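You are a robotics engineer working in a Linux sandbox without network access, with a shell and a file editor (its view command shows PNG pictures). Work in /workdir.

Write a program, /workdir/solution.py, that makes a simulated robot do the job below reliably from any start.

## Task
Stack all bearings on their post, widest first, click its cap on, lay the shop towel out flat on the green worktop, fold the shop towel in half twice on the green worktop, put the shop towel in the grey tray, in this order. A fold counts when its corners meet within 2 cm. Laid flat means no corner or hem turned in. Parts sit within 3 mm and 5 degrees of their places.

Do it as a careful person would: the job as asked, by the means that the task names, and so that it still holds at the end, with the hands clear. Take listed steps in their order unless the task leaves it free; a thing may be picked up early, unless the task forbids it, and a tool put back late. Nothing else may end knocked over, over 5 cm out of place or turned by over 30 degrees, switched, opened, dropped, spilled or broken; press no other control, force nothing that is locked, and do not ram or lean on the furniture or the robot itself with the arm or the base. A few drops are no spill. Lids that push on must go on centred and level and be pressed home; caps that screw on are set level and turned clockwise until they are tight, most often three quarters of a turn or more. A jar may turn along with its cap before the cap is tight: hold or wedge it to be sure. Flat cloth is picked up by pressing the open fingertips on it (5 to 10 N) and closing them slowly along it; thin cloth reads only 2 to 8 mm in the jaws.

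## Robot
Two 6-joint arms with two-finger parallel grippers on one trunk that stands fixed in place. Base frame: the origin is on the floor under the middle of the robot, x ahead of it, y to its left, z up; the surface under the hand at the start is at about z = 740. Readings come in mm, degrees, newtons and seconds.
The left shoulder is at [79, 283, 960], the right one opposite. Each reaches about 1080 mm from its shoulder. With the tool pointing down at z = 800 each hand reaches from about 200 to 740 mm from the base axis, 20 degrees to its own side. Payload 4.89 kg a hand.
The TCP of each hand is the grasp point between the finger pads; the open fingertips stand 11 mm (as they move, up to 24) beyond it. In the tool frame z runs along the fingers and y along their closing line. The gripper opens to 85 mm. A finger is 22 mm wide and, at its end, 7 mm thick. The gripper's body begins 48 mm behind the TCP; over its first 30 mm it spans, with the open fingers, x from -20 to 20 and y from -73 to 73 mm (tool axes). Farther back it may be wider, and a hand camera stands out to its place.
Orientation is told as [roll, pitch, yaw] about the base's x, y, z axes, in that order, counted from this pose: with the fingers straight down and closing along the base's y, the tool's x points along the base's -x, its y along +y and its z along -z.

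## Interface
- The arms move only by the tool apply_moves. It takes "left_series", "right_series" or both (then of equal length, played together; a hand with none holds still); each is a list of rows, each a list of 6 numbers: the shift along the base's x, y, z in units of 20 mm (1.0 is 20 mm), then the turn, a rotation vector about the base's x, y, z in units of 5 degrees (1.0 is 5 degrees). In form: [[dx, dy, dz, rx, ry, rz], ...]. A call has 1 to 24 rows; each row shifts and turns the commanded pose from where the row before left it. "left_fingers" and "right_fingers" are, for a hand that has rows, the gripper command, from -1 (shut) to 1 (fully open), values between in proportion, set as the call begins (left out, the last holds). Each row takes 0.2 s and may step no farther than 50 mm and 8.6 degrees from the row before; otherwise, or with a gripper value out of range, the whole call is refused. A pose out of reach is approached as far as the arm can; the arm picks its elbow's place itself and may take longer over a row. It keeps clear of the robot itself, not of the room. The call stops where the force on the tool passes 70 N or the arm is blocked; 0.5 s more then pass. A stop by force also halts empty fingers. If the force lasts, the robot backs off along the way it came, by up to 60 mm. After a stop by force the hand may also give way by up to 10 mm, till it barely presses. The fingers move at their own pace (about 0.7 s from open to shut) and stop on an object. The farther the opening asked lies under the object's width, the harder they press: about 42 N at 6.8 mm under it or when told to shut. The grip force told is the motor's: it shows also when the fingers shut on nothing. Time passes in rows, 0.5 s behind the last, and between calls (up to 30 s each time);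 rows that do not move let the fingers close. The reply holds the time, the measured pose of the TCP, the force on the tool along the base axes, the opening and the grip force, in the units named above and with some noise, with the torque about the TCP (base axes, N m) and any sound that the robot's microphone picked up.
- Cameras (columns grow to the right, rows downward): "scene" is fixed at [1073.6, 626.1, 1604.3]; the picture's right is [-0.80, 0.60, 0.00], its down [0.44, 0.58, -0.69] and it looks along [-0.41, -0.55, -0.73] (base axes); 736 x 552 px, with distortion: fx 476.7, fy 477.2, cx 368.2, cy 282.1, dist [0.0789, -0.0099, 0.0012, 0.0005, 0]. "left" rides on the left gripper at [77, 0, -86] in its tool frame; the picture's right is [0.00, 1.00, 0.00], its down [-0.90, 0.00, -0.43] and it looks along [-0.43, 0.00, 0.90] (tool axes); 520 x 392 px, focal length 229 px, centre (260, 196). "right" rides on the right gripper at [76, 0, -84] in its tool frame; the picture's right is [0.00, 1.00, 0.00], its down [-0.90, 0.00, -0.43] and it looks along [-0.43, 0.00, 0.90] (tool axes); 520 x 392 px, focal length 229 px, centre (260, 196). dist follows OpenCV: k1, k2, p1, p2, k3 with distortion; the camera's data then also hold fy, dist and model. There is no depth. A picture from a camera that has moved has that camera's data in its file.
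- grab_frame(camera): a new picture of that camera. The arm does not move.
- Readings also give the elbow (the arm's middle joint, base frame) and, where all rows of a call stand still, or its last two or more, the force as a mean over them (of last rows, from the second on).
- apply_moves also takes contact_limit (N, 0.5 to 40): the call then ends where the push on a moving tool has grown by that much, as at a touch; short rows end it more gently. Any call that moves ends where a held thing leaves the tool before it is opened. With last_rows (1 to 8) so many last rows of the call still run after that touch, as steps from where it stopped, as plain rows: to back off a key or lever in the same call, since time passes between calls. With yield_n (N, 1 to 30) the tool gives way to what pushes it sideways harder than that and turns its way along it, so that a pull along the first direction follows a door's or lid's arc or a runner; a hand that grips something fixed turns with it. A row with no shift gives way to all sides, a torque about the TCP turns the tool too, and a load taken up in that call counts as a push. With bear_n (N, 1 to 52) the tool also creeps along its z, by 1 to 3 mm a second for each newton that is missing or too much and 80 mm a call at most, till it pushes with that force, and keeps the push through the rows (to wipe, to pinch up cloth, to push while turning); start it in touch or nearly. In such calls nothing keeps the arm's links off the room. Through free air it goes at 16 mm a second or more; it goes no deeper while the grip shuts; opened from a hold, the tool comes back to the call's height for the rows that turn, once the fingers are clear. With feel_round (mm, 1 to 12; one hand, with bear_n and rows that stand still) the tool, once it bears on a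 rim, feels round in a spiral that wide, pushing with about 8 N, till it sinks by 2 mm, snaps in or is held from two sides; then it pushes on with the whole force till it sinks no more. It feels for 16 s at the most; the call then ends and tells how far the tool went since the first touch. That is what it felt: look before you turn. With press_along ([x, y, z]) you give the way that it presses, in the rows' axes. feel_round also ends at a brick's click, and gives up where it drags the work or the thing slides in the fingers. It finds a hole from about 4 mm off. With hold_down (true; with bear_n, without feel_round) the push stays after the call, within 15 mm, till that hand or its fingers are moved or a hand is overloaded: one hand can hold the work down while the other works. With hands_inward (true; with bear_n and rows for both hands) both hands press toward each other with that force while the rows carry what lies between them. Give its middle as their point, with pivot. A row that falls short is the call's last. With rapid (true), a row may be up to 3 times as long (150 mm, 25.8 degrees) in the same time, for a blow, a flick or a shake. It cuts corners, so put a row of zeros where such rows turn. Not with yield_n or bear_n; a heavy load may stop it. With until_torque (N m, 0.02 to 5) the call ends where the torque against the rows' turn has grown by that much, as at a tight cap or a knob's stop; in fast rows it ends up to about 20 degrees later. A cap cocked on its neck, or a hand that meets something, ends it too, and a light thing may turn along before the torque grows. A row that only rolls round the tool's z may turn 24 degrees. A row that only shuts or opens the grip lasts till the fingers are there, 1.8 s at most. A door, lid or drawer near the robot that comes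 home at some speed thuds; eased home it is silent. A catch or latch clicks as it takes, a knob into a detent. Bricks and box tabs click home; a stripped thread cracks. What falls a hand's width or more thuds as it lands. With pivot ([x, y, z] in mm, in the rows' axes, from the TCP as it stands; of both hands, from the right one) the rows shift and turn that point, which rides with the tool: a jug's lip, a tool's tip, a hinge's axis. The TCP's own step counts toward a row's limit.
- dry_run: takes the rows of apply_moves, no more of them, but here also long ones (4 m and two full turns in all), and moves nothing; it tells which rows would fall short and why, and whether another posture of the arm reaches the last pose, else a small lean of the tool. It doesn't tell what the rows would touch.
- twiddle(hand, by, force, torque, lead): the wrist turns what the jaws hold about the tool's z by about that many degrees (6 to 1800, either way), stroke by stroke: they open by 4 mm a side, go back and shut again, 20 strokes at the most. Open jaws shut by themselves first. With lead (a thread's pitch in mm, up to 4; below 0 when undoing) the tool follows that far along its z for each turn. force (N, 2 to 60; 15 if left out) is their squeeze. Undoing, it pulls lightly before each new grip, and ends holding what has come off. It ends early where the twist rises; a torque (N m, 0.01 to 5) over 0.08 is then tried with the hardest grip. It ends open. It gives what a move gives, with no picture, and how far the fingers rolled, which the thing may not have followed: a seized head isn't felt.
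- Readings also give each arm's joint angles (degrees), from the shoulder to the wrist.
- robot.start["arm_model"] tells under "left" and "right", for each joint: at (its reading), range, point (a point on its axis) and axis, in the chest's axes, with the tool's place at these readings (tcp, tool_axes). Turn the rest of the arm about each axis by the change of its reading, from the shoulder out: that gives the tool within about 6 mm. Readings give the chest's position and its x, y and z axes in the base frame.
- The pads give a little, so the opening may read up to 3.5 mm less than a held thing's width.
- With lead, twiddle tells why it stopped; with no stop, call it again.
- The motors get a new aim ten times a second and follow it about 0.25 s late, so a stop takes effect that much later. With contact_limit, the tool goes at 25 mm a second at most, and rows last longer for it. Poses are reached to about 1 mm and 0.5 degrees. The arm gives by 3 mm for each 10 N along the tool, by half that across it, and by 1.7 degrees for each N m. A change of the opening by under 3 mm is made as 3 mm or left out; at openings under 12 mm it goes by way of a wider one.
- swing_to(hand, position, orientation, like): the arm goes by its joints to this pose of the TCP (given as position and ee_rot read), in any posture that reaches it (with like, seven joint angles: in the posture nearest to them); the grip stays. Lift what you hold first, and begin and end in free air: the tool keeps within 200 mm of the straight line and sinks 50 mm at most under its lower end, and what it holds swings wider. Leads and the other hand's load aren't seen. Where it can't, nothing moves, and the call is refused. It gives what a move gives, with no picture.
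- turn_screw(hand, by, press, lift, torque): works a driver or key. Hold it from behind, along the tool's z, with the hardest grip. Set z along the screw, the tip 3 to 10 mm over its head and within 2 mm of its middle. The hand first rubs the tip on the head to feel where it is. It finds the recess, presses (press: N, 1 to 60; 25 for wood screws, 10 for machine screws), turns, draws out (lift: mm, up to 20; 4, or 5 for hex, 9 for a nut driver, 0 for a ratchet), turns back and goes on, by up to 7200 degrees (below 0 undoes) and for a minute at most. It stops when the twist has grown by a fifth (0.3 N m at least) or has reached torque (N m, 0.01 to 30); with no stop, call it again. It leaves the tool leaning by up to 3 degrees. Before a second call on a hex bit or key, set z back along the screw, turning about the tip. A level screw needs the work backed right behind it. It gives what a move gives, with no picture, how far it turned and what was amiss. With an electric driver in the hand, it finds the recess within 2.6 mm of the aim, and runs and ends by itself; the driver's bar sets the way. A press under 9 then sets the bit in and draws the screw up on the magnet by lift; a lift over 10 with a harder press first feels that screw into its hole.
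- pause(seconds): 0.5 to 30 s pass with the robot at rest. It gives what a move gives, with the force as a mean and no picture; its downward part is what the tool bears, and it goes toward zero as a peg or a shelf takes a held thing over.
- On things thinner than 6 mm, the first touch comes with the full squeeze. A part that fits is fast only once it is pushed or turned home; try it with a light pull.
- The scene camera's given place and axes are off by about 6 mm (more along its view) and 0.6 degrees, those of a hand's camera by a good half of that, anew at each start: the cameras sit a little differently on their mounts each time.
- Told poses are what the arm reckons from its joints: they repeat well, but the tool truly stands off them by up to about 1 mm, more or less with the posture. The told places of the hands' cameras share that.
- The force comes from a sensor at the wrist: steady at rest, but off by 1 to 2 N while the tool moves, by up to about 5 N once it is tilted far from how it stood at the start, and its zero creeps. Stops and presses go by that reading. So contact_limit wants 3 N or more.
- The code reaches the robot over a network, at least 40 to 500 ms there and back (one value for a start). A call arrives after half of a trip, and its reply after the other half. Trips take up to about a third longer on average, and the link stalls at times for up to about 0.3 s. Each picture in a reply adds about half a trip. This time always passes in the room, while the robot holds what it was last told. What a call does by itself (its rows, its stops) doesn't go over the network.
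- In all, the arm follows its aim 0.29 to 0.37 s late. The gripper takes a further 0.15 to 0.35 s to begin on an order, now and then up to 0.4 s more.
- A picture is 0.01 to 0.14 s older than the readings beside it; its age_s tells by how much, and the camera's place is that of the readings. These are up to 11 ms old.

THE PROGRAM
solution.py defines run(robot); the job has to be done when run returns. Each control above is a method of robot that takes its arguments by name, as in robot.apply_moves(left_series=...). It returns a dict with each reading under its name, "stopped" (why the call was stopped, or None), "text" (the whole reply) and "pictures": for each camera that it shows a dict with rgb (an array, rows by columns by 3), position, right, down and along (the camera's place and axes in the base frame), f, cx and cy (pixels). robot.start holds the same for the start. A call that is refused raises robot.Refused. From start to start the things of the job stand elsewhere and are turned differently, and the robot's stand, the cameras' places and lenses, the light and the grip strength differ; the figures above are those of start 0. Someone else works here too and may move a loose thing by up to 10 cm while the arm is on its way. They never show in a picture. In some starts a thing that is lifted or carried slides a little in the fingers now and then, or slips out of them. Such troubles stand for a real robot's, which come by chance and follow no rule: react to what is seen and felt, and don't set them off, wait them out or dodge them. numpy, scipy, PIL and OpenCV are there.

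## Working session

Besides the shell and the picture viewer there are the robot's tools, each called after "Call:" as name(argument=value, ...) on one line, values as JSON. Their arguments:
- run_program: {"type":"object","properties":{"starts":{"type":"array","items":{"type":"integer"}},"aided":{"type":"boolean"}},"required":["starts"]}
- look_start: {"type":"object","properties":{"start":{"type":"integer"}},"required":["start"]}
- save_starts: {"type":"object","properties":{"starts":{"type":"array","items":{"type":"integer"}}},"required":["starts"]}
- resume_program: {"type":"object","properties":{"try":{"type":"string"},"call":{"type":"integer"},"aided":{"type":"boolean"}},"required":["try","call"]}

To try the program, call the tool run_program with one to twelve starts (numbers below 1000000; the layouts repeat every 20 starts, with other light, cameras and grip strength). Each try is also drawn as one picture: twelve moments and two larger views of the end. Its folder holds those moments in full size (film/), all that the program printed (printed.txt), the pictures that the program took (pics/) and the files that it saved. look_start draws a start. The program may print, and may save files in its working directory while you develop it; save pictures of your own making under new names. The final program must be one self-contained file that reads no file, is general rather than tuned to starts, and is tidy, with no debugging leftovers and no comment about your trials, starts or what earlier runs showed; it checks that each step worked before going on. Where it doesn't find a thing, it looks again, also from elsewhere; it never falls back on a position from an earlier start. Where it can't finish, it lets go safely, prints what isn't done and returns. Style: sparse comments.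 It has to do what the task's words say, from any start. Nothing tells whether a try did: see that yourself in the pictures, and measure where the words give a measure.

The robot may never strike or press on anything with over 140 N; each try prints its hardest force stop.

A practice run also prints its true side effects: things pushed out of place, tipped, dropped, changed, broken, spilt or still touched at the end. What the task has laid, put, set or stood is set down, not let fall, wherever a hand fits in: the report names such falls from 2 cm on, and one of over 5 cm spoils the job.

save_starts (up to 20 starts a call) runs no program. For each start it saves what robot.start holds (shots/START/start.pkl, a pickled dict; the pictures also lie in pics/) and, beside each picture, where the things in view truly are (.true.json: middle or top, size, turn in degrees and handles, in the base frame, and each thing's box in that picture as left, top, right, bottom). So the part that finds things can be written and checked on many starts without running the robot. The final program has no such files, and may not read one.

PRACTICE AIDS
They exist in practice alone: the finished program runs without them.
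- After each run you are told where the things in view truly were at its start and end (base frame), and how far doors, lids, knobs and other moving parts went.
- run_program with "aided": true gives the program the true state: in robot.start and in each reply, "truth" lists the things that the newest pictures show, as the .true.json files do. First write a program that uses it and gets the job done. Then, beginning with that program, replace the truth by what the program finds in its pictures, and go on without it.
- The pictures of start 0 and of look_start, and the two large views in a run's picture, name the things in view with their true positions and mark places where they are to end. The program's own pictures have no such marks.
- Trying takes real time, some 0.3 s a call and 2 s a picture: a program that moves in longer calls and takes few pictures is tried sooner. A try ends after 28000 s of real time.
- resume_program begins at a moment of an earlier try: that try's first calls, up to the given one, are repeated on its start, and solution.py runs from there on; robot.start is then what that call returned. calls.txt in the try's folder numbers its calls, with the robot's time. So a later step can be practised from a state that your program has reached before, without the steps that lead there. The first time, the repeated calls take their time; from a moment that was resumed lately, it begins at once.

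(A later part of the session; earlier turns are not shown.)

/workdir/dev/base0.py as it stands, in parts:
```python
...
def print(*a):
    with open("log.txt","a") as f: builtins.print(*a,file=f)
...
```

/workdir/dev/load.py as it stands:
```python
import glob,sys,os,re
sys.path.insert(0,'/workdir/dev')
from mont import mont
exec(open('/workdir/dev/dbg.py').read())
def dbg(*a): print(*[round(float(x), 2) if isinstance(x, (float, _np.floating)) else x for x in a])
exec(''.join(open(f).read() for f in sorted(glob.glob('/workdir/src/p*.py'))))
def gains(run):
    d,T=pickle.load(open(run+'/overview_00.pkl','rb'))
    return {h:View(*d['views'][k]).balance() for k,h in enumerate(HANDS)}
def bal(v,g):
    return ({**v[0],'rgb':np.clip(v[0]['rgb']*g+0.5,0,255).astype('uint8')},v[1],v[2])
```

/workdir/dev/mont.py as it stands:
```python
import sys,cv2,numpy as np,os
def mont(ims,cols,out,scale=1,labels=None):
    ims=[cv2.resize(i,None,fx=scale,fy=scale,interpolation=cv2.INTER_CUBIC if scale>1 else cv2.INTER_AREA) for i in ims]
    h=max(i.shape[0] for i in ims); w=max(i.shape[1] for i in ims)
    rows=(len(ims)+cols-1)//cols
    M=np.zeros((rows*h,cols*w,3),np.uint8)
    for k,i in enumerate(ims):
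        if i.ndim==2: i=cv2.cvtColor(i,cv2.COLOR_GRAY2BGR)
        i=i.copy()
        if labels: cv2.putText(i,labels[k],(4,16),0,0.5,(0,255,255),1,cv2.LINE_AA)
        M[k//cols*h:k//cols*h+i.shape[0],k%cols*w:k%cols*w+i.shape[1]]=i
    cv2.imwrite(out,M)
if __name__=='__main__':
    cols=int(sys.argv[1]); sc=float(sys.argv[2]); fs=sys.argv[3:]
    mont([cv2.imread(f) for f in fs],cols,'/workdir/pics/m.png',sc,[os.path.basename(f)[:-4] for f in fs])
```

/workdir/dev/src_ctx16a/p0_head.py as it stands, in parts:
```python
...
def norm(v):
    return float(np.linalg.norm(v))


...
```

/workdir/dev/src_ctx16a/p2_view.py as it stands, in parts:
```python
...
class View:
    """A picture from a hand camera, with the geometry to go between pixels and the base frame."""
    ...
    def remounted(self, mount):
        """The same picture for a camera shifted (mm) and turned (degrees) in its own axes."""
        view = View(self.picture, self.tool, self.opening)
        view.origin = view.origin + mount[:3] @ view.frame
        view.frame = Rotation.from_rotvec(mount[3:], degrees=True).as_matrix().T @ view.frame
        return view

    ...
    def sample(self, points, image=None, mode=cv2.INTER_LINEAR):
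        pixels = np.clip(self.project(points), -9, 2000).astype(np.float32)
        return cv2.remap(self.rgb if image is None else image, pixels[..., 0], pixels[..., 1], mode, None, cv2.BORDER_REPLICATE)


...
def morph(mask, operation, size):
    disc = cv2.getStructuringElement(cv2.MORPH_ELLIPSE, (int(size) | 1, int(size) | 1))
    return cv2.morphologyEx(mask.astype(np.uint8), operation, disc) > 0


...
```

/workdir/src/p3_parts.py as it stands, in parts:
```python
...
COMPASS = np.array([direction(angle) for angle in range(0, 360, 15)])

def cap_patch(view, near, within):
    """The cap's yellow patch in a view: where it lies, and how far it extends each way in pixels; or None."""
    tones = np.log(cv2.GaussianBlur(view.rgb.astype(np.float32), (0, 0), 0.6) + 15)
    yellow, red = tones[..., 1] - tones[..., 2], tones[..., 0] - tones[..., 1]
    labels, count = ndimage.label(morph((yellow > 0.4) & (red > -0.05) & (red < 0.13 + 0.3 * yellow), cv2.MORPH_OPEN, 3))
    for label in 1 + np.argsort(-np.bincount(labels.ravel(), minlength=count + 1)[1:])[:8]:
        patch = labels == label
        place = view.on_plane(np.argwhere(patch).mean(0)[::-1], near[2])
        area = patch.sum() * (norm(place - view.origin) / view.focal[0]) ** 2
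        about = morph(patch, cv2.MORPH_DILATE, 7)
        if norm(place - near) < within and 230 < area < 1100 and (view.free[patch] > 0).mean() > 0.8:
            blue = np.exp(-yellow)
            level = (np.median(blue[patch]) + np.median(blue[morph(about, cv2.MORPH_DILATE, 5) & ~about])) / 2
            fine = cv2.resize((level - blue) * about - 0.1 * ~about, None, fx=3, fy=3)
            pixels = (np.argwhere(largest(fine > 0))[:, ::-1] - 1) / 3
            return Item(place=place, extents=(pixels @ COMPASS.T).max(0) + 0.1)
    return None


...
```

```bash
cd /workdir; cat > dev/t_capnone.py <<'E'
exec(open('/workdir/dev/load.py').read())
ims=[]
for run in ('runs/042_start130','runs/042_start145'):
    L=open(run+'/log.txt').read()
    m=re.search(r'FIT cap cap n(\d+)(.*)\n',L); n=int(m.group(1))+1; print(m.group(0))
    d,T=pickle.load(open(f'{run}/look_{n:02d}.pkl','rb'))
    v=View(*d['views'][0]).remounted(d['mount']['left'])
    c=np.array(T['keeper cap']['centre'])
    print(n, v.tool, v.opening, c, cap_patch(v,c,8) is not None, cap_patch(v,c,25) is not None)
    ims.append(cv2.resize(v.rgb[120:330,130:390],None,fx=2.5,fy=2.5))
cv2.imwrite('pics/m.png',np.hstack(ims)[...,::-1])
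E
python dev/t_capnone.py
```

```text
FIT cap cap n74 [352.4 224.4 749. ] tilt 172 score 0.0 err [0.4 0.4 0. ] ttilt 180 2.14

75 [353.2 225.1 769.8  -0.3   0.   -0.1] 38.8 [352. 224. 749.] False False
FIT cap cap n81 [278.  222.9 752. ] tilt 90 score 0.0 err [-0.  -2.1  0. ] ttilt 90 0.0

82 [277.5 221.8 772.7   0.1  -0.2  -1.8] 38.8 [258. 154. 752.] False False
```

View /workdir/pics/m.png

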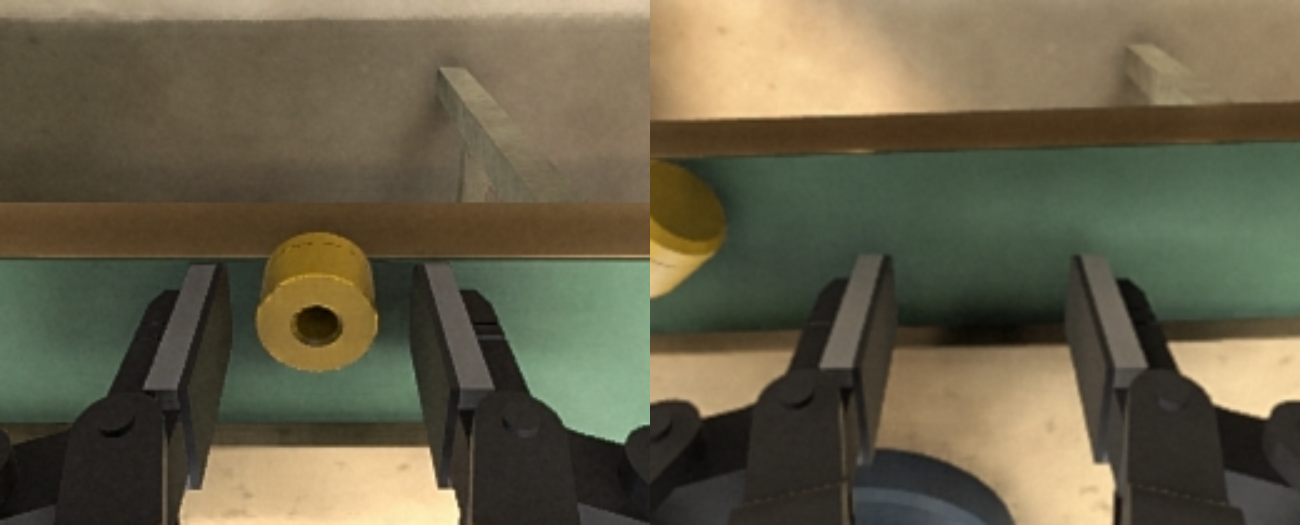

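```bash
cd /workdir; cat > dev/t_capnone.py <<'E'
exec(open('/workdir/dev/load.py').read())
d,T=pickle.load(open('runs/042_start130/look_75.pkl','rb'))
v=View(*d['views'][0]).remounted(d['mount']['left'])
tones = np.log(cv2.GaussianBlur(v.rgb.astype(np.float32), (0, 0), 0.6) + 15)
yellow, red = tones[..., 1] - tones[..., 2], tones[..., 0] - tones[..., 1]
np.set_printoptions(precision=2)
for name,(x,y) in dict(top=(245,250),side=(257,222),wood=(200,212),wood2=(300,219),board=(257,315)).items(): print(name,round(yellow[y,x],2),round(red[y,x],2),round(0.13+0.3*yellow[y,x],2))
m=morph((yellow > 0.4) & (red > -0.05) & (red < 0.13 + 0.3 * yellow), cv2.MORPH_OPEN, 3)
print(np.sort(np.bincount(ndimage.label(m)[0].ravel()))[-5:])
# statistics of cap pixels and wood over many looks
import collections
R=[]
for f in sorted(glob.glob('runs/04[12]_*')):
    L=open(f+'/log.txt').read()
    for n in re.findall(r'FIT cap cap n(\d+)',L)[:1]:
        for k in (int(n)-1,int(n)+1):
            d,T=pickle.load(open(f'{f}/look_{k:02d}.pkl','rb')); v=View(*d['views'][0]).remounted(d['mount']['left'])
            t=np.log(cv2.GaussianBlur(v.rgb.astype(np.float32), (0, 0), 0.6) + 15); c=np.array(T['keeper cap']['centre'])
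            pts=c+np.random.default_rng(0).uniform(-5,5,(1,200,3)); s=v.sample(pts,t)[0]
            x0=T['green worktop']['centre'][0]-400 if 'centre' in T['green worktop'] else T['green worktop']['top'][0]-400
            w=v.sample(np.array([[[x0-3,c[1]+dy,740] for dy in (-45,-35,35,45)]]),t)[0]
            y,r=s[:,1]-s[:,2],s[:,0]-s[:,1]
            print(f[-3:],k,'cap y',np.percentile(y,(5,50)),'r-0.3y',np.percentile(r-0.3*y,(50,95)),'wood',np.median(w[:,1]-w[:,2]).round(2),np.median(w[:,0]-w[:,1]).round(2) , round(c[0]-x0))
E
python dev/t_capnone.py | awk 'NR<7 || $NF<70'
```

```text
top 0.6 0.2 0.31
side 1.05 0.25 0.44
wood 0.43 0.23 0.26
wood2 0.4 0.22 0.25
board 0.26 0.15 0.21
[    72     87    293   4746 198045]
106 73 cap y [0.62 0.64] r-0.3y [-0.03 -0.02] wood 0.12 0.04 62
106 75 cap y [0.57 0.61] r-0.3y [-0.02 -0.  ] wood 0.13 0.05 62
110 90 cap y [0.34 0.58] r-0.3y [0.04 0.07] wood 0.15 0.11 5
110 92 cap y [0.42 0.74] r-0.3y [0.01 0.07] wood 0.02 0.02 5
112 74 cap y [0.81 0.91] r-0.3y [-0.03 -0.  ] wood 0.19 0.14 35
112 76 cap y [0.52 0.78] r-0.3y [0.   0.05] wood 0.42 0.29 35
113 73 cap y [1.05 1.1 ] r-0.3y [-0.09 -0.08] wood 0.1 0.09 49
113 75 cap y [0.61 0.84] r-0.3y [0.01 0.06] wood 0.09 0.09 49
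117 84 cap y [0.72 0.75] r-0.3y [-0.09 -0.08] wood 0.12 0.06 57
117 86 cap y [0.89 0.91] r-0.3y [-0.03 -0.02] wood 0.13 0.07 57
125 85 cap y [0.39 0.79] r-0.3y [-0.03  0.01] wood 0.07 -0.01 31
125 87 cap y [0.7  0.93] r-0.3y [-0.08 -0.01] wood 0.35 0.22 31
130 73 cap y [0.33 0.53] r-0.3y [0.02 0.06] wood 0.15 0.09 5
130 75 cap y [0.61 0.73] r-0.3y [-0.    0.07] wood 0.42 0.23 5
132 74 cap y [0.54 0.89] r-0.3y [-0.06  0.02] wood 0.14 0.07 35
132 76 cap y [0.68 1.1 ] r-0.3y [-0.13 -0.07] wood 0.39 0.25 35
133 73 cap y [1.07 1.12] r-0.3y [-0.11 -0.1 ] wood 0.1 0.08 49
133 75 cap y [0.61 0.82] r-0.3y [-0.    0.04] wood 0.12 0.09 49
135 79 cap y [0.78 0.95] r-0.3y [-0.06 -0.03] wood 0.13 0.05 40
135 81 cap y [0.68 0.71] r-0.3y [0.02 0.03] wood 0.39 0.23 40
145 80 cap y [0.78 0.96] r-0.3y [-0.08 -0.04] wood 0.06 0.05 31
145 82 cap y [0.71 0.95] r-0.3y [-0.07 -0.02] wood 0.43 0.24 11
```

```bash
cd /workdir; python - <<'E'
p='src/p3_parts.py'; s=open(p).read()
s=s.replace('''def cap_patch(view, near, within):''','''def cap_patch(view, near, within, least=0.4):''')
s=s.replace("morph((yellow > 0.4) & (red > -0.05) & (red < 0.13 + 0.3 * yellow), cv2.MORPH_OPEN, 3))","morph((yellow > least) & (red > -0.05) & (red < 0.11 + 0.3 * yellow), cv2.MORPH_OPEN, 3))")
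s=s.replace("""            return Item(place=place, extents=(pixels @ COMPASS.T).max(0) + 0.1)
    return None
""","""            return Item(place=place, extents=(pixels @ COMPASS.T).max(0) + 0.1)
    return cap_patch(view, near, within, 0.52) if least < 0.5 else None
""")
open(p,'w').write(s)
E
cat > dev/t_capall.py <<'E'
exec(open('/workdir/dev/load.py').read())
bad=tot=0
for f in sorted(glob.glob('runs/04[12]_*')):
    L=open(f+'/log.txt').read()
    for n in re.findall(r'FIT cap cap n(\d+)',L):
        for k in (int(n)-1,int(n),int(n)+1):
            try: d,T=pickle.load(open(f'{f}/look_{k:02d}.pkl','rb'))
            except: continue
            v=View(*d['views'][0]).remounted(d['mount']['left']); c=np.array(T['keeper cap']['centre']); tot+=1
            if cap_patch(v,c,8) is None: bad+=1; print(f,k,int(n),v.tool,v.opening,c)
print(bad,tot)
E
python dev/t_capall.py; cat src/p7_flat.py
```

```text
0 216


def is_open(cloth):
    return (cloth.cover > 0.86 and min(cloth.sides) > 0.86 * TOWEL and max(cloth.sides) < 1.05 * TOWEL
            and max(corner.blunt for corner in cloth.frame) < 50)


def is_flat(cloth, slack=0.0):
    """Whether no corner or hem is turned in; the slack, up to 1, allows for lasting creases."""
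    return (is_open(cloth) and cloth.cover > 0.95 - 0.01 * slack and min(cloth.sides) > TOWEL - 18 - 10 * slack
            and all(corner.blunt < 11.5 + 1.5 * slack for corner in cloth.frame) and cloth.margin() > 40.5 - 3 * slack)


class Spreader(ClothHands):
    """Lays the towel out flat: takes it by two points, stretches it in the air and draws it out, till it is."""

    def __init__(self, rig, bench):
        super().__init__(rig, bench, margin=4.0)
        self.chance = np.random.default_rng(1)
        self.placed, self.taken, self.released, self.missed = [], [], [], []
        self.spreads = 0

    def holds(self, cloth):
        """Places to take the towel by: its corners, as far as they are known, and points of its outline."""
        corners = [hold_at(c.tip, c.inward, kind=c.kind, worth=min(c.quality, 0.7) / 0.7)
                   for c in cloth.corners if c.quality > 0.36]
        if is_open(cloth):
            sure = [any(norm(hold.point - c.tip) < 20 for hold in corners) for c in cloth.frame]
            return [hold_at(c.end, c.inward, kind=k % 2, worth=max(0.0, 0.7 - c.blunt / 35) + 0.3 * sure[k])
                    for k, c in enumerate(cloth.frame)], []
        for place, kind in self.placed:
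            near = cloth.edge[np.linalg.norm(cloth.edge - place, axis=1) < 45]
            if len(near) and all(norm(c.point - place) > 60 for c in corners):
                point = min(near[::3], key=lambda p: cloth.around(p)[1])
                corners.append(hold_at(point, cloth.around(point)[0], 22, 50, kind=kind, worth=0.6))
        others = []
        for point in cloth.edge[::20]:
            inward, share = cloth.around(point)
            if share < 0.53 and all(norm(c.point - point) > 70 for c in corners):
                others.append(hold_at(point, inward, 22, 54, worth=0.5 - share))
        return corners, others

    def untried(self, holds):
        return [hold for hold in holds if all(norm(hold.xy - place) > 20 for place in self.missed)]

    def pairs(self, cloth):
        """Holds for the left and the right hand, and whether they turn the towel over; the most promising first."""
        corners, others = self.holds(cloth)
        rated, luck = [], 0.5 if is_open(cloth) else self.chance.normal(0, min(0.05 + 0.12 * self.spreads, 0.9))
        for a, b in itertools.combinations(self.untried(corners + others), 2):
            chord, hem = b.xy - a.xy, a.kind is not None and b.kind is not None
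            if norm(chord) < 150 or hem and (a.kind == b.kind or norm(chord) > TOWEL + 10):
                continue
            rating = a.worth + b.worth + min(norm(chord), 330) / 400
            for places, malus in (self.released, 1.2), (self.taken, 0.9 * is_open(cloth)):
                rating -= malus * all(any(norm(hold.xy - place) < 60 for place in places) for hold in (a, b))
            if a.kind is not None:
                rating += 2.0 if hem else 0.8 * min(abs(unit(chord) @ perp(unit(cloth.centre - a.xy))), 0.55) / 0.55
            for left, right in ((a, b), (b, a)):
                across = unit(left.xy - right.xy)
                flips = (cloth.centre - left.xy) @ perp(across) < 0
                if across[1] > -0.35:
                    bonus = 0.25 * across[1] + flips * (0.7 * hem + luck) + self.chance.normal(0, 0.05)
                    rated.append((rating + bonus, {"left": left, "right": right}, flips))
        return [entry[1:] for entry in sorted(rated, key=lambda r: -r[0])]

    @staticmethod
    def turns(holds, flips):
        """How far each wrist turns between taking the towel and laying it out."""
        chord = holds["left"].xy - holds["right"].xy
        slants = {hand: wrap(heading(hold.inward) - heading(chord) + 90) for hand, hold in holds.items()}
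        return {hand: wrap(90 - heading(chord)) - 2 * angle * (flips and abs(angle) < 70) for hand, angle in slants.items()}

    def abreast(self, centre, z, span, angle, yaws):
        """Poses of the hands at the ends of a chord that points from the right hand to the left."""
        poses = {}
        for hand, yaw in yaws.items():
            xy = centre + SIDE[hand] * span / 2 * direction(angle)
            middle = self.rig.neutral_yaw(hand, xy)
            poses[hand] = pose(xy, z, np.clip(yaw, middle - 168, middle + 168))
        return poses

    def lifting(self, poses, turns):
        """The way from a pinch up to where the towel hangs free, across the place for it."""
        chord = (poses["left"] - poses["right"])[:2]
        start, angle, span = (poses["left"] + poses["right"])[:2] / 2, heading(chord), norm(chord)
        aloft, slack = self.spot - (150, 0), max(min(span, 300), 0.8 * span)
        path = [self.abreast(start + t * (aloft - start), TOUCH + 14 + min(1.0, 0.25 + t) * (TOWEL + 6),
                             span + t * (slack - span), angle + t * wrap(90 - angle),
                             {hand: poses[hand][5] + t * turns[hand] for hand in HANDS}) for t in np.r_[0, eased(10)]]
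        return {hand: [p[hand] for p in path] for hand in HANDS}

    def laying(self, span, yaws):
        """The way that draws the hanging towel out, away from the robot; it is shallow where the hem lands."""
        end = self.spot + (TOWEL / 2 - 24, 0)
        path = [self.abreast(end - ((1 - t) * (TOWEL + 60), 0),
                             TOUCH + np.interp(t, (0, 0.03, 0.27, 0.98), (TOWEL + 20, TOWEL + 2, TOWEL - 52, 14)),
                             min(span, np.interp(t, (0.45, 0.8), (span, TOWEL + 10))), 90, yaws) for t in np.r_[0, eased(22)]]
        return {hand: [p[hand] for p in path] for hand in yaws}

    def choose(self, cloth):
        """Holds, poses and wrist turns for spreading; one hand alone if the towel is folded or too far for the other."""
        folded = cloth.cover < 0.62 and cloth.fill > 0.87 and self.chance.random() < 0.8
        for holds, flips in [] if folded else self.pairs(cloth)[:16]:
            turns = self.turns(holds, flips)

            def sequel(poses):
                up = self.lifting(poses, turns)
                down = self.laying(350, {hand: poses[hand][5] + turns[hand] for hand in HANDS})
                return {hand: [up[hand][5], up[hand][-1], down[hand][0], down[hand][-1]] for hand in HANDS}

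            poses = self.arrange(holds, turns, sequel)
            if poses:
                dbg("spread", [(h.xy.round(), h.kind, round(float(h.worth), 2)) for h in holds.values()], np.round(list(turns.values())), flips)
                return holds, poses, turns
        top_layer = [hold_at(c.end, c.inward, 75, 64, 3) for c in cloth.frame]
        by_outline = sorted(itertools.chain(*self.holds(cloth)), key=lambda hold: -hold.worth)[:8]
        singles = top_layer + by_outline if folded else by_outline + top_layer
        for hold, hand in itertools.product(self.untried(singles) + singles, HANDS[::-1]):
            poses = self.arrange({hand: hold})
            if poses:
                dbg("spread alone", hand, hold.xy.round(), folded)
                return {hand: hold}, poses, {hand: -poses[hand][5]}
        raise Unfinished("the towel is out of reach")

    def spread(self, cloth):
        rig = self.rig
        holds, poses, turns = self.choose(cloth)
        self.placed, self.taken, self.released = [], [hold.xy for hold in holds.values()], []
        self.spreads += 1
        if not self.hover(poses, {hand: hold.width for hand, hold in holds.items()}):
            return
        self.pinch(holds, poses, 3)
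        if not any(map(self.has_cloth, holds)):
            self.missed += [hold.xy for hold in holds.values()]
            return self.let_go(holds)
        self.missed = []
        if len(holds) == 2:
            rig.follow(self.lifting(poses, turns))
        else:
            self.glide({hand: shifted(p, dz=TOWEL + 20) for hand, p in poses.items()}, 10)
        if len(holds) == 2 and all(map(self.has_cloth, holds)):
            self.stretch(1.4 * TOWEL - norm((rig.pose("left") - rig.pose("right"))[:2]), 6)
        holding = [hand for hand in holds if self.has_cloth(hand)]
        span = norm((rig.pose("left") - rig.pose("right"))[:2]) - 8 if len(holding) == 2 else 0.0
        dbg("   taut", span, holding)
        if len(holding) == 1:
            self.go({hand: PARK[hand] for hand in HANDS if hand not in holding}, None)
        if holding:
            path = self.laying(span, {hand: poses[hand][5] + turns[hand] for hand in holding})
            self.glide({hand: way[0] for hand, way in path.items()}, 7)
            rig.follow({hand: way[:1] * 2 + way for hand, way in path.items()})
            self.released = [rig.pose(hand)[:2] for hand in holding]
            known = [hand for hand in holding if holds[hand].kind is not None and self.has_cloth(hand)]
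            self.placed = [(rig.pose(hand)[:2] + (12, 12 * SIDE[hand]), holds[hand].kind) for hand in known if len(known) == 1]
        self.let_go(holds)

    def in_place(self, cloth):
        room = self.bench.clearance(self.spot + 0.98 * (cloth.edge - cloth.box.centre)).min()
        return (self.bench.clearance(cloth.edge).min() > min(room - 8, -3) and abs(heading(cloth.box.axes[0])) < 6
                and (abs(cloth.box.centre - self.spot) < (28, 35)).all())

    def align(self, cloth):
        """Slides the open towel to its place if need be; gives it as it then lies."""
        if self.in_place(cloth):
            return cloth
        goal, angle = self.spot, -heading(cloth.box.axes[0])
        if abs(goal[0] - cloth.box.centre[0]) < 22:
            goal[0] = cloth.box.centre[0]
        self.slide(cloth, goal, angle * (abs(angle) > 2), 1)
        return self.survey()

    def smooth(self, cloth):
        """Irons the corners that were just held or do not look flat; gives the towel as it then lies."""
        def rough(corner):
            just_held = any(norm(corner.tip - place) < 90 for place in self.released)
            return just_held or corner.blunt > 9 or cloth.pattern(corner.tip, *corner.hems)[0] < 0.75

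        self.go(PARK)
        for pair in cloth.frame[2:], cloth.frame[:2]:
            self.iron(list(filter(rough, pair)), 1)
        return self.survey()

    def flatten(self, deadline):
        """Gives the towel as it lies flat in its place."""
        self.spreads = 0
        cloth = self.survey()
        while self.rig.clock < deadline:
            self.spread(cloth)
            cloth, slack = self.survey(), np.clip(self.spreads / 4 - 1, 0, 1)
            if is_open(cloth):
                cloth = self.align(cloth)
            if is_open(cloth):
                cloth = self.smooth(cloth)
                dbg("   flat?", is_flat(cloth, slack), self.in_place(cloth), is_open(cloth) and cloth.margin())
            if is_flat(cloth, slack):
                cloth = self.align(cloth)
            if is_flat(cloth, slack) and self.in_place(cloth):
                return cloth
        raise Unfinished("the towel does not lie flat")
```

```bash
cd /workdir; for s in 118 119 117; do echo == $s; awk '/^FLAT/{f=1} f' runs/041_start$s/log.txt | grep -vE "^      mv|   dry|   tray" | cut -c1-260 | awk -v s=$s '(s==118 && /^HALF/){exit} /^QUARTER/{exit} s==118 || h{print} /^HALF/{h=1}'; done
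```

```text
== 118
FLAT 173.4 1798243496.71
fold 1 [(-42, 20), (47, 20)]
   TRUE seen [[827, 53, 741], [434, 46, 741], [448, -343, 757], [836, -334, 746]] 0.99 757.0
   seen (array([823.5,  55.1]), array([-0.5, -2.5]), 5, array([812.8,  43.3, 889.9]), 40.0) (array([ 837.7, -340.8]), array([-3.5,  1.5]), 5, array([ 825.1, -329.2,  892.1]), 40.0) [0.  0.3 0.7]
   TRUE pinched [[802, 28, 751], [434, 46, 741], [450, -342, 758], [815, -316, 763]] 0.98 763.0
   tips [798.6  30.8 750.8] [ 814.5 -316.   749.8] 2.9 1.7 [ 0.  -0.5  0.4]
   behind 0
   behind 0
   TRUE lifted [[734, 26, 813], [434, 46, 741], [450, -342, 758], [747, -317, 826]] 0.79 826.0
   stretched 350.16 371.26 [ 0.7 -3.4  1.1] [-0.7  3.5 -0.6]
   TRUE seen [[529, 33, 793], [434, 46, 741], [450, -343, 757], [543, -335, 806]] 0.55 806.0
   seen (array([433.1,  43.5]), array([ nan, -3.5]), 2, array([532.6,  37.1, 793.5]), 2.9) (array([ 444.3, -350.7]), array([nan, 2.5]), 2, array([ 544.8, -333.9,  793.1]), 1.7) [ 0.7 -3.4  1.1]
   short left [-8. -4.] held 41.37 end 35.0 short 37.0 tip [425.1  47.6] [466.4  34.1 761.2] 2.3
   short right [ 3. 12.] held 32.13 end 18.0 short 20.0 tip [ 444.3 -350.7] [ 475.9 -331.8  761.5] 1.7
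   short left [-4.5 -0.5] held 19.96 end 14.0 short 16.0 tip [420.6  48.1] [440.5  35.4 761.7] 2.3
   short right [ 5.  10.5] held 10.08 end -6.0 short -4.0 tip [ 448.6 -340.1] [ 458.4 -330.1  761.3] 1.7
   short left [-3.5 -2.5] held 18.03 end 12.0 short 14.0 tip [417.1  50.7] [435.1  40.8 760.4] 2.3
   short right [1.  1.5] held 13.81 end -6.0 short -4.0 tip [ 449.5 -338.6] [ 462.9 -323.8  760.8] 1.7
   short left [-8. -1.] held 23.66 end 17.0 short 19.0 tip [409.1  51.7] [432.7  42.  761.6] 2.3
   short right [0. 1.] held 13.54 end -6.0 short -4.0 tip [ 449.4 -337.6] [ 462.5 -322.7  762.1] 1.7
   TRUE landed [[429, 38, 761], [418, 50, 741], [451, -343, 753], [459, -326, 774]] 0.46 774.0
   TRUE released [[381, 41, 749], [418, 50, 741], [450, -346, 744], [443, -336, 750]] 0.5 765.0
GAPS released [ 14.  39. 382. 387. 393. 397.] 0.5
iron (array([409.1,  51.7]), 18) (array([ 449.4, -337.6]), 18)
   TRUE patted [[381, 43, 746], [418, 50, 741], [450, -345, 740], [441, -339, 742]] 0.5 765.0
   TRUE survey [[381, 42, 748], [418, 50, 741], [449, -346, 744], [442, -336, 751]] 0.51 765.0
survey 5 802.5 0.49 0.91 [395. 216. 385. 195.] [7.5 4.4 3.3 4.3] [ 505.7 -142.3] 5.74 13.08
GAPS fold1 [ 14.  38. 383. 387. 394. 397.] 0.51
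   misfit [2. 1.] [214.5 397.5] 4.42
   misfit [1. 2.] [214.5 397.5] 7.53
MISFIT 24.15
== 119
slide [ 535.2 -145. ] [ 625.2 -145. ] [625. -52.] -87.88 57.1
   TRUE survey [[824, 46, 741], [814, 43, 744], [428, 35, 750], [435, 47, 749]] 0.5 757.0
survey 8 1061.3 0.5 0.98 [197. 405. 197. 393.] [ 0.  12.3  5.6  0. ] [628.5 -49.5] 0.0 24.18
GAPS slid [ 11.  14. 379. 386. 389. 396.] 0.5
   hands meet 3 0.25
   hands meet 2 0.25
fold 2 [(-46, 10), (45, 20)]
   TRUE seen [[824, 46, 741], [814, 43, 744], [428, 35, 750], [435, 47, 749]] 0.5 757.0
   seen (array([829.7,  48.7]), array([ 2.5, -0.5]), 6, array([812.1,  32. , 889.4]), 54.2) (array([ 827.9, -148.7]), array([0.5, 1.5]), 0, array([ 810.9, -131.6,  890.4]), 54.2) [ 1.4  0.1 -0.1]
   TRUE pinched [[792, 15, 756], [789, 19, 763], [429, 34, 751], [436, 46, 751]] 0.48 774.0
   tips [791.1  14.3 750.7] [ 791.9 -112.6  751. ] 2.7 3.5 [ 1.1 -0.6 -1.3]
   behind 0
   behind 0
   TRUE lifted [[729, 16, 805], [727, 20, 812], [429, 34, 751], [436, 46, 751]] 0.4 822.0
   stretched 129.91 116.46 [ 2.4 -9.1 -1.2] [ 0.4  9.6 -0.3]
   TRUE seen [[535, 12, 769], [538, 16, 776], [428, 35, 751], [435, 47, 751]] 0.28 786.0
   seen (array([424.3,  49.3]), array([nan, 2.5]), 12, array([535.6,  13.6, 764.5]), 3.1) (array([ 434.4, -147. ]), array([nan, 4.5]), 0, array([ 539.9, -102.7,  764.4]), 3.1) [ 2.4 -9.1 -1.2]
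   short left [5.5 5.5] held 41.7 end 0.0 short -1.0 tip [430.1  43.8] [472.   17.5 762.4] 3.1
   short right [-19.    5.5] held 43.6 end -10.0 short -11.0 tip [ 434.4 -147. ] [ 478.  -104.   763.2] 3.5
   TRUE landed [[471, 17, 768], [474, 21, 775], [427, 35, 749], [434, 47, 749]] 0.25 784.0
   TRUE released [[492, 58, 772], [485, 57, 773], [426, 35, 749], [433, 48, 746]] 0.25 794.0
GAPS released [ 7. 15. 59. 65. 67. 74.] 0.25
iron (array([430.1,  43.8]), 25)
   TRUE patted [[512, 61, 744], [483, 64, 746], [425, 35, 743], [433, 48, 741]] 0.25 794.0
   TRUE survey [[512, 61, 744], [483, 64, 747], [426, 34, 747], [433, 48, 743]] 0.25 794.0
survey 9 1148.3 0.25 0.89 [230. 203. 202. 168.] [ 2.2 26.9  0.   2.4] [517.9 -42.8] -5.66 0.75
GAPS fold2 [16. 29. 53. 64. 80. 90.] 0.25
   misfit [1. 2.] [197.6 224.5] 26.87
MISFIT 43.95
== 117
slide [ 535.2 -176. ] [ 535.2 -191. ] [ 625.  -115.2] -88.18 208.08
   TRUE survey [[423, -24, 741], [421, -29, 741], [818, -21, 741], [818, -19, 744]] 0.5 760.0
survey 7 716.3 0.5 0.98 [197. 398. 198. 392.] [0.  7.4 3.5 2.6] [ 620.6 -117.5] 0.2 42.92
GAPS slid [  4.   5. 395. 395. 397. 397.] 0.5
fold 2 [(-45, 20), (46, 20)]
   TRUE seen [[423, -24, 741], [421, -29, 741], [818, -21, 741], [818, -19, 744]] 0.5 760.0
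   seen (array([818.7, -17.1]), array([-1.5, -2.5]), 3, array([800.8, -33.9, 889.1]), 53.9) (array([ 821.3, -214.7]), array([ 0.5, -2.5]), 3, array([ 803.9, -197.5,  888.7]), 54.5) [-0.8 -0.2 -0.7]
   TRUE pinched [[426, -22, 741], [423, -28, 741], [784, -36, 742], [783, -51, 752]] 0.48 773.0
   tips [783.2 -51.4 749.6] [ 783.5 -182.   750.1] 2.9 2.9 [-0.5 -0.9 -1. ]
   behind 0
   behind 0
   TRUE lifted [[426, -22, 741], [423, -28, 741], [723, -32, 792], [720, -50, 802]] 0.41 822.0
   stretched 133.6 134.94 [-1.3 -3.5 -0.6] [-0.1  2.   1.1]
   TRUE seen [[425, -22, 741], [422, -28, 741], [549, -44, 760], [528, -48, 766]] 0.29 786.0
   seen (array([420.6, -18.2]), array([ nan, -3.5]), 7, array([529.5, -47. , 763.4]), 2.9) (array([ 429.4, -214.7]), array([nan, 3.5]), 0, array([ 534.7, -181.8,  763.1]), 2.9) [-1.3 -3.5 -0.6]
   short left [8.  0.5] held 38.73 end 5.0 short 4.0 tip [428.6 -18.7] [467.3 -45.7 762.3] 2.9
   short right [-9.   0.5] held 50.96 end None short 17.46 tip [ 420.3 -213.9] [ 472.3 -181.5  762.9] 2.9
   short left [-0.5  0. ] held 36.01 end -2.0 short -3.0 tip [428.1 -18.7] [464.1 -47.1 762.5] 2.9
   short right [1.5 0.5] held 29.36 end None short -4.14 tip [ 421.8 -213.5] [ 452.2 -181.3  762.8] 2.9
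   TRUE landed [[424, -22, 741], [421, -28, 741], [484, -44, 761], [463, -48, 765]] 0.24 784.0
   TRUE released [[424, -22, 741], [421, -28, 741], [482, -25, 759], [438, -31, 763]] 0.26 772.0
GAPS released [ 7. 28. 28. 45. 61. 64.] 0.26
iron (array([428.1, -18.7]), 25)
   TRUE patted [[419, -18, 741], [416, -24, 741], [423, -7, 742], [409, -10, 743]] 0.27 762.0
   TRUE survey [[419, -18, 741], [416, -25, 741], [424, -10, 756], [417, -15, 761]] 0.27 763.0
survey 8 788.6 0.26 0.95 [211. 199. 200. 204.] [24.4 10.9  0.   2.3] [ 505.5 -109. ] 0.0 29.17
GAPS fold2 [ 8. 10. 18. 20. 22. 23.] 0.27
   misfit [9. 2.] [207. 211.] 10.89
MISFIT 19.24
```

```bash
cd /workdir; head -c 1200 runs/042_start143/calls.txt; ls runs/042_start143 runs/042_start143/pics | grep -v look_ | head -20; cat > dev/t_bias.py <<'E'
import re,sys,glob,numpy as np,json
np.set_printoptions(precision=0,suppress=True,linewidth=200)
for run in sorted(glob.glob('runs/041_*')):
    L=open(run+'/log.txt').read().split('\n')
    def before(tag):
        k=[i for i,l in enumerate(L) if l.startswith('GAPS '+tag)][-1]
        t=[l for l in L[:k] if 'TRUE' in l][-1]; s=[l for l in L[:k] if l.startswith('survey ')][-1]
        C=np.array(json.loads(re.search(r'\[\[.*\]\]',t).group(0)),float)
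        c=np.array(re.findall(r'\[(.*?)\]',s)[-1].split(),float)
        return C,c
    C0,c0=before('slid'); turn=int([l for l in L if l.startswith('HALF')][-1].split()[-1])
    movers=np.argsort(-C0[:,0])[:2]; stay=np.argsort(-C0[:,0])[2:]
    k=[i for i,l in enumerate(L) if l.startswith('GAPS released')][0]
    Cf=np.array(json.loads(re.search(r'\[\[.*\]\]',[l for l in L[:k] if 'TRUE lifted' in l][-1]).group(0)),float)
    top1=set(np.argsort(-Cf[:,2])[:2])
    order=[[i for i in stay if i not in top1][0],[i for i in stay if i in top1][0],[i for i in movers if i in top1][0],[i for i in movers if i not in top1][0]]
    out=[]
    for tag in ('fold2','tray'):
        C,c=before(tag); d=C[:,:2].mean(0)-c; d/=np.linalg.norm(d)
        a=np.arctan2(d[1],d[0]); s=np.sign(turn)
        u=np.array([np.cos(a-s*np.pi/4),np.sin(a-s*np.pi/4)]); v=np.array([np.cos(a+s*np.pi/4),np.sin(a+s*np.pi/4)])
        R=C[order]-C[order[0]]
        out.append(' '.join(f'({r[:2]@u:3.0f},{r[:2]@v:3.0f},{r[2]:3.0f})' for r in R[1:]))
    print(run[-3:],f'{turn:3d}',' || '.join(out))
E
python dev/t_bias.py
```

```text
1 1.3 s apply_moves
2 1.5 s grab_frame
3 1.7 s grab_frame
4 2.0 s grab_frame
5 2.2 s grab_frame
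6 5.1 s apply_moves
7 5.2 s grab_frame
8 5.4 s grab_frame
9 8.2 s apply_moves
10 8.4 s grab_frame
11 8.6 s grab_frame
12 11.8 s apply_moves
13 12.0 s grab_frame
14 13.3 s apply_moves
15 13.4 s grab_frame
16 15.2 s apply_moves
17 15.3 s grab_frame
18 19.5 s dry_run
19 21.7 s apply_moves
20 23.1 s apply_moves
21 23.3 s grab_frame
22 25.2 s apply_moves
23 25.3 s grab_frame
24 25.6 s dry_run
25 26.0 s dry_run
26 27.2 s apply_moves
27 28.6 s apply_moves
28 30.0 s apply_moves
29 32.4 s apply_moves
30 32.6 s grab_frame
31 35.2 s apply_moves
32 36.6 s apply_moves
33 38.5 s apply_moves
34 38.6 s grab_frame
35 40.1 s apply_moves
36 41.1 s apply_moves
37 45.5 s apply_moves
38 45.7 s grab_frame
39 46.8 s apply_moves
40 49.4 s apply_moves
41 50.6 s apply_moves
42 52.1 s apply_moves
43 53.8 s apply_moves
44 54.8 s apply_moves
45 54.9 s grab_frame
46 56.0 s apply_moves
47 57.2 s apply_moves
48 58.3 s apply_moves
49 58.4 s grab_frame
50 59.9 s apply_moves
51 60.9 s apply_moves
52 61.0 s grab_frame
53 62.3 s apply_moves
54 62.5 s grab_frame
55 63.8 s apply_moves
56 63.9 s grab_frame
57 66.9 s dry_run
58 runs/042_start143:
calls.txt
film
film.png
log.txt
overview_00.pkl
pics
printed.txt
solution.py

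runs/042_start143/pics:
000_left.json
000_left.png
000_right.json
000_right.png
000_scene.json
000_scene.png
002_left.json
002_left.png
003_left.json
106  90 ( -1,  0,  1) ( -5, -1,  8) (  1, -8,  7) || ( -2, -6,  2) ( -8, -9,  9) (-11,-12,  9)
108 -90 (  6, -1,  0) ( -2,  9,  9) (  4,  4,  8) || (  4, -7,  2) ( -2, -2, 11) ( -9, -6, 13)
109  90 ( 12, -9, -3) ( 15,-18,  5) ( 11,-15,  5) || ( 10, -6, -2) ( 14,-24,  7) (  1,-15,  2)
110 -90 (  0,  0,  2) ( -1,  1, 17) ( -4, -1, 11) || (  1, -1,  2) ( -5, -8, 21) (-11, -3, 13)
111 -90 (  4, -5,  1) (  6,  5, 15) (  6,  1, 14) || (  6, -7,  0) (  5, -6, 17) ( -0, -6, 15)
112  90 ( -2, -4,  2) (  9, -5,  8) ( -5, -2, 11) || ( -2, -2,  1) (  4, -9,  6) ( -9, -6,  9)
113  90 ( -4,  4,  1) (  4,  8,  4) ( -4,  9, 14) || ( -2, -1,  2) (  2, -1,  6) (-11,  1, 16)
117 -90 ( -3,  7,  0) ( -1, 10, 20) ( -8, 15, 15) || ( -2, -2,  2) ( -4,-10, 22) (-14, -4, 15)
118  90 ( -1, 35,  4) (  4, 36,  8) (-20, 27,  4) || ( -2, 30,  7) (  0, 22, 12) (-42, 22,  4)
119 -90 (  3,-15,  4) (-44, 28,  4) (-73, 33,  1) || (  5,-20,  1) (-40, 17,  1) (-77, 25,  1)
122 -90 ( -3,  5,  0) (  5,  3, 19) ( -1,  1,  9) || (  0,  0,  2) ( -0, -9, 20) ( -9, -4,  9)
125 -90 (  2, -3,  2) ( -3,  3, 13) (-11,  9,  9) || (  3, -5,  3) ( -1, -4, 16) ( -9,  2, 11)
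```

```bash
cd /workdir; cat > dev/t_bias2.py <<'E'
import re,sys,glob,numpy as np,json
np.set_printoptions(precision=0,suppress=True,linewidth=200)
def corners(l): return np.array(json.loads(re.search(r'\[\[.*\]\]',l).group(0)),float)
rows=[]
for run in sorted(glob.glob('runs/04[01]_*'))+sorted(glob.glob('runs/036_*')):
    L=[l for l in open(run+'/log.txt').read().split('\n') if not l.startswith('      mv')]
    for k in [i for i,l in enumerate(L) if l.startswith('GAPS fold2')]:
        h=[i for i in range(k) if L[i].startswith('HALF')][-1]; turn=int(L[h].split()[-1])
        last=lambda tag,a,b: corners([l for l in L[a:b] if l.startswith('   TRUE '+tag)][-1])
        try:
            Cf=last('lifted',0,h); top1=set(np.argsort(-Cf[:,2])[:2]); F1=last('survey',0,h)
            C0=corners([l for l in L[h:k] if l.startswith('   TRUE seen')][0]); movers=np.argsort(-C0[:,0])[:2]; stay=np.argsort(-C0[:,0])[2:]
            o=[[i for i in stay if i not in top1][0],[i for i in stay if i in top1][0],[i for i in movers if i in top1][0],[i for i in movers if i not in top1][0]]
            P,R,A,S=last('pinched',h,k),last('released',h,k),last('patted',h,k),last('survey',h,k)
        except Exception as e: continue
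        fl=[l for l in L[h:k] if l.startswith('fold 2')][-1]; ir=[l for l in L[h:k] if l.startswith('iron')][-1]
        op=[l for l in L[h:k] if l.startswith('   tips')][-1]; op=re.search(r'\] ([\d.]+) ([\d.]+) \[',op).groups()
        rows.append((turn,f"{run[5:]:14s}{turn:4d} ids {o} before z{C0[o,2]-740} pinched z{P[o[2:],2]-740} d{(P[o[2]]-P[o[3]])[:2]} op {op[turn>0]} rel z{R[o[2:],2]-740} pat {A[o[2:],2]-740} end z{S[o,2]-740} {fl[7:]}"))
for r in sorted(rows): print(r[1].replace('np.int64',''))
E
python dev/t_bias2.py
```

```text
036_start76    -90 ids [(1), (0), (3), (2)] before z[1. 8. 2. 1.] pinched z[12. 16.] d[-2.  3.] op 3.7 rel z[17. 10.] pat [13. 11.] end z[ 1.  7. 13. 11.] [(-44, 20), (45, 20)]
036_start81    -90 ids [(1), (0), (3), (2)] before z[10.  9.  2.  1.] pinched z[13. 10.] d[-1.  2.] op 3.1 rel z[20. 15.] pat [11. 12.] end z[ 1.  1. 12. 13.] [(-43, 20), (47, 20)]
036_start83    -90 ids [(3), (2), (1), (0)] before z[11. 13.  6.  1.] pinched z[20.  1.] d[-21. -19.] op 2.0 rel z[17.  7.] pat [11.  6.] end z[2. 3. 9. 7.] [(-45, 20), (45, 20)]
036_start85    -90 ids [(1), (0), (3), (2)] before z[1. 2. 7. 1.] pinched z[22. 10.] d[-1.  1.] op 2.3 rel z[17.  9.] pat [11.  9.] end z[ 1.  3. 11.  9.] [(-45, 20), (45, 20)]
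036_start86    -90 ids [(1), (0), (3), (2)] before z[1. 4. 1. 1.] pinched z[12.  2.] d[-23.  -9.] op 2.4 rel z[16. 32.] pat [14. 29.] end z[ 1.  3. 14. 28.] [(-45, 20), (45, 20)]
040_start102   -90 ids [(1), (0), (3), (2)] before z[1. 3. 7. 3.] pinched z[21. 23.] d[-13.  13.] op 2.7 rel z[13. 16.] pat [ 2. 10.] end z[ 1.  3. 10.  9.] [(-44, 20), (46, 20)]
040_start87    -90 ids [(1), (0), (3), (2)] before z[1. 3. 9. 1.] pinched z[27. 23.] d[-2.  3.] op 3.0 rel z[13.  6.] pat [1. 3.] end z[1. 1. 2. 9.] [(-44, 20), (46, 20)]
040_start95    -90 ids [(1), (0), (3), (2)] before z[1. 3. 2. 1.] pinched z[13. 16.] d[-3.  3.] op 4.0 rel z[24. 12.] pat [1. 2.] end z[ 1.  3. 17. 16.] [(-45, 20), (44, 20)]
041_start108   -90 ids [(1), (0), (3), (2)] before z[1. 2. 8. 2.] pinched z[25. 16.] d[-9. 10.] op 2.9 rel z[15. 11.] pat [0. 1.] end z[ 1.  1. 10.  9.] [(-44, 20), (45, 20)]
041_start110   -90 ids [(1), (0), (3), (2)] before z[1. 3. 3. 1.] pinched z[13. 16.] d[-3.  3.] op 3.5 rel z[22.  9.] pat [8. 3.] end z[ 1.  3. 18. 12.] [(-44, 20), (46, 20)]
041_start111   -90 ids [(3), (2), (1), (0)] before z[7. 8. 1. 1.] pinched z[12. 19.] d[-4.  4.] op 3.6 rel z[24. 13.] pat [1. 2.] end z[ 1.  2. 16. 15.] [(-45, 20), (45, 20)]
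041_start117   -90 ids [(1), (0), (3), (2)] before z[1. 1. 4. 1.] pinched z[12.  2.] d[ -1. -15.] op 2.9 rel z[23. 19.] pat [3. 2.] end z[ 1.  1. 21. 16.] [(-45, 20), (46, 20)]
041_start119   -90 ids [(3), (2), (1), (0)] before z[ 9. 10.  4.  1.] pinched z[23. 16.] d[-3.  4.] op 2.7 rel z[33. 32.] pat [6. 4.] end z[3. 7. 7. 4.] [(-46, 10), (45, 20)]
041_start122   -90 ids [(1), (0), (3), (2)] before z[1. 2. 2. 1.] pinched z[14. 10.] d[0. 1.] op 3.5 rel z[20.  6.] pat [7. 2.] end z[ 1.  1. 20. 10.] [(-45, 20), (46, 20)]
041_start125   -90 ids [(1), (0), (3), (2)] before z[1. 2. 2. 1.] pinched z[11. 10.] d[-8. 10.] op 2.8 rel z[22.  7.] pat [2. 2.] end z[ 1.  3. 14. 10.] [(-46, 20), (44, 20)]
036_start77     90 ids [(1), (2), (3), (0)] before z[7. 7. 2. 1.] pinched z[17. 15.] d[3. 2.] op 2.7 rel z[11.  5.] pat [9. 8.] end z[1. 2. 9. 8.] [(-46, 20), (45, 20)]
036_start78     90 ids [(1), (2), (3), (0)] before z[ 1. 12.  9.  5.] pinched z[23. 19.] d[1. 1.] op 2.9 rel z[12.  7.] pat [0. 1.] end z[1. 2. 7. 4.] [(-46, 20), (45, 20)]
036_start80     90 ids [(2), (3), (0), (1)] before z[1. 2. 3. 1.] pinched z[34. 10.] d[-5. -9.] op 3.3 rel z[ 8. 15.] pat [1. 3.] end z[ 1.  2.  5. 14.] [(-44, 20), (47, 20)]
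040_start103    90 ids [(3), (0), (1), (2)] before z[7. 1. 1. 2.] pinched z[13. 25.] d[-6. -6.] op 4.1 rel z[19.  9.] pat [2. 9.] end z[ 3.  1. 20.  6.] [(-38, 20), (48, 20)]
040_start105    90 ids [(1), (0), (3), (2)] before z[ 1.  5. 10.  1.] pinched z[24. 13.] d[-1. -3.] op 4.3 rel z[20. 18.] pat [1. 3.] end z[ 1.  6.  6. 13.] [(-45, 20), (44, 20)]
040_start91     90 ids [(1), (2), (3), (0)] before z[1. 3. 2. 1.] pinched z[12. 16.] d[4. 3.] op 3.6 rel z[21. 14.] pat [2. 3.] end z[ 1.  3. 16. 14.] [(-46, 20), (45, 20)]
040_start93     90 ids [(1), (0), (3), (2)] before z[ 9. 10. 11.  1.] pinched z[25. 11.] d[ 0. -3.] op 4.3 rel z[23. 18.] pat [3. 3.] end z[ 7.  7.  8. 12.] [(-45, 20), (46, 20)]
040_start97     90 ids [(3), (0), (1), (2)] before z[7. 7. 4. 2.] pinched z[16. 23.] d[7. 6.] op 2.7 rel z[23. 13.] pat [4. 7.] end z[ 1.  1. 17.  8.] [(-47, 20), (44, 20)]
040_start99     90 ids [(1), (2), (3), (0)] before z[1. 6. 6. 3.] pinched z[27. 20.] d[1. 0.] op 3.7 rel z[18.  7.] pat [1. 2.] end z[1. 3. 6. 8.] [(-47, 20), (44, 20)]
041_start106    90 ids [(1), (0), (3), (2)] before z[1. 2. 9. 4.] pinched z[38. 26.] d[-7. -8.] op 2.7 rel z[10.  9.] pat [2. 3.] end z[1. 2. 9. 8.] [(-45, 20), (45, 20)]
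041_start109    90 ids [(3), (0), (1), (2)] before z[6. 4. 4. 6.] pinched z[23. 26.] d[-4. -3.] op 2.8 rel z[14. 11.] pat [1. 2.] end z[4. 1. 9. 9.] [(-45, 20), (44, 20)]
041_start112    90 ids [(3), (0), (1), (2)] before z[10. 11. 11.  2.] pinched z[28. 18.] d[2. 1.] op 3.2 rel z[20. 11.] pat [3. 3.] end z[ 1.  3.  9. 12.] [(-47, 20), (45, 20)]
041_start113    90 ids [(1), (0), (3), (2)] before z[ 1.  2. 13.  1.] pinched z[29. 15.] d[-2. -4.] op 3.5 rel z[19. 17.] pat [1. 3.] end z[ 1.  2.  5. 15.] [(-45, 20), (46, 20)]
041_start118    90 ids [(1), (0), (3), (2)] before z[ 1.  9. 10.  4.] pinched z[24. 16.] d[ -7. -10.] op 3.2 rel z[18.  9.] pat [3. 4.] end z[1. 5. 9. 5.] [(-42, 20), (47, 20)]
```

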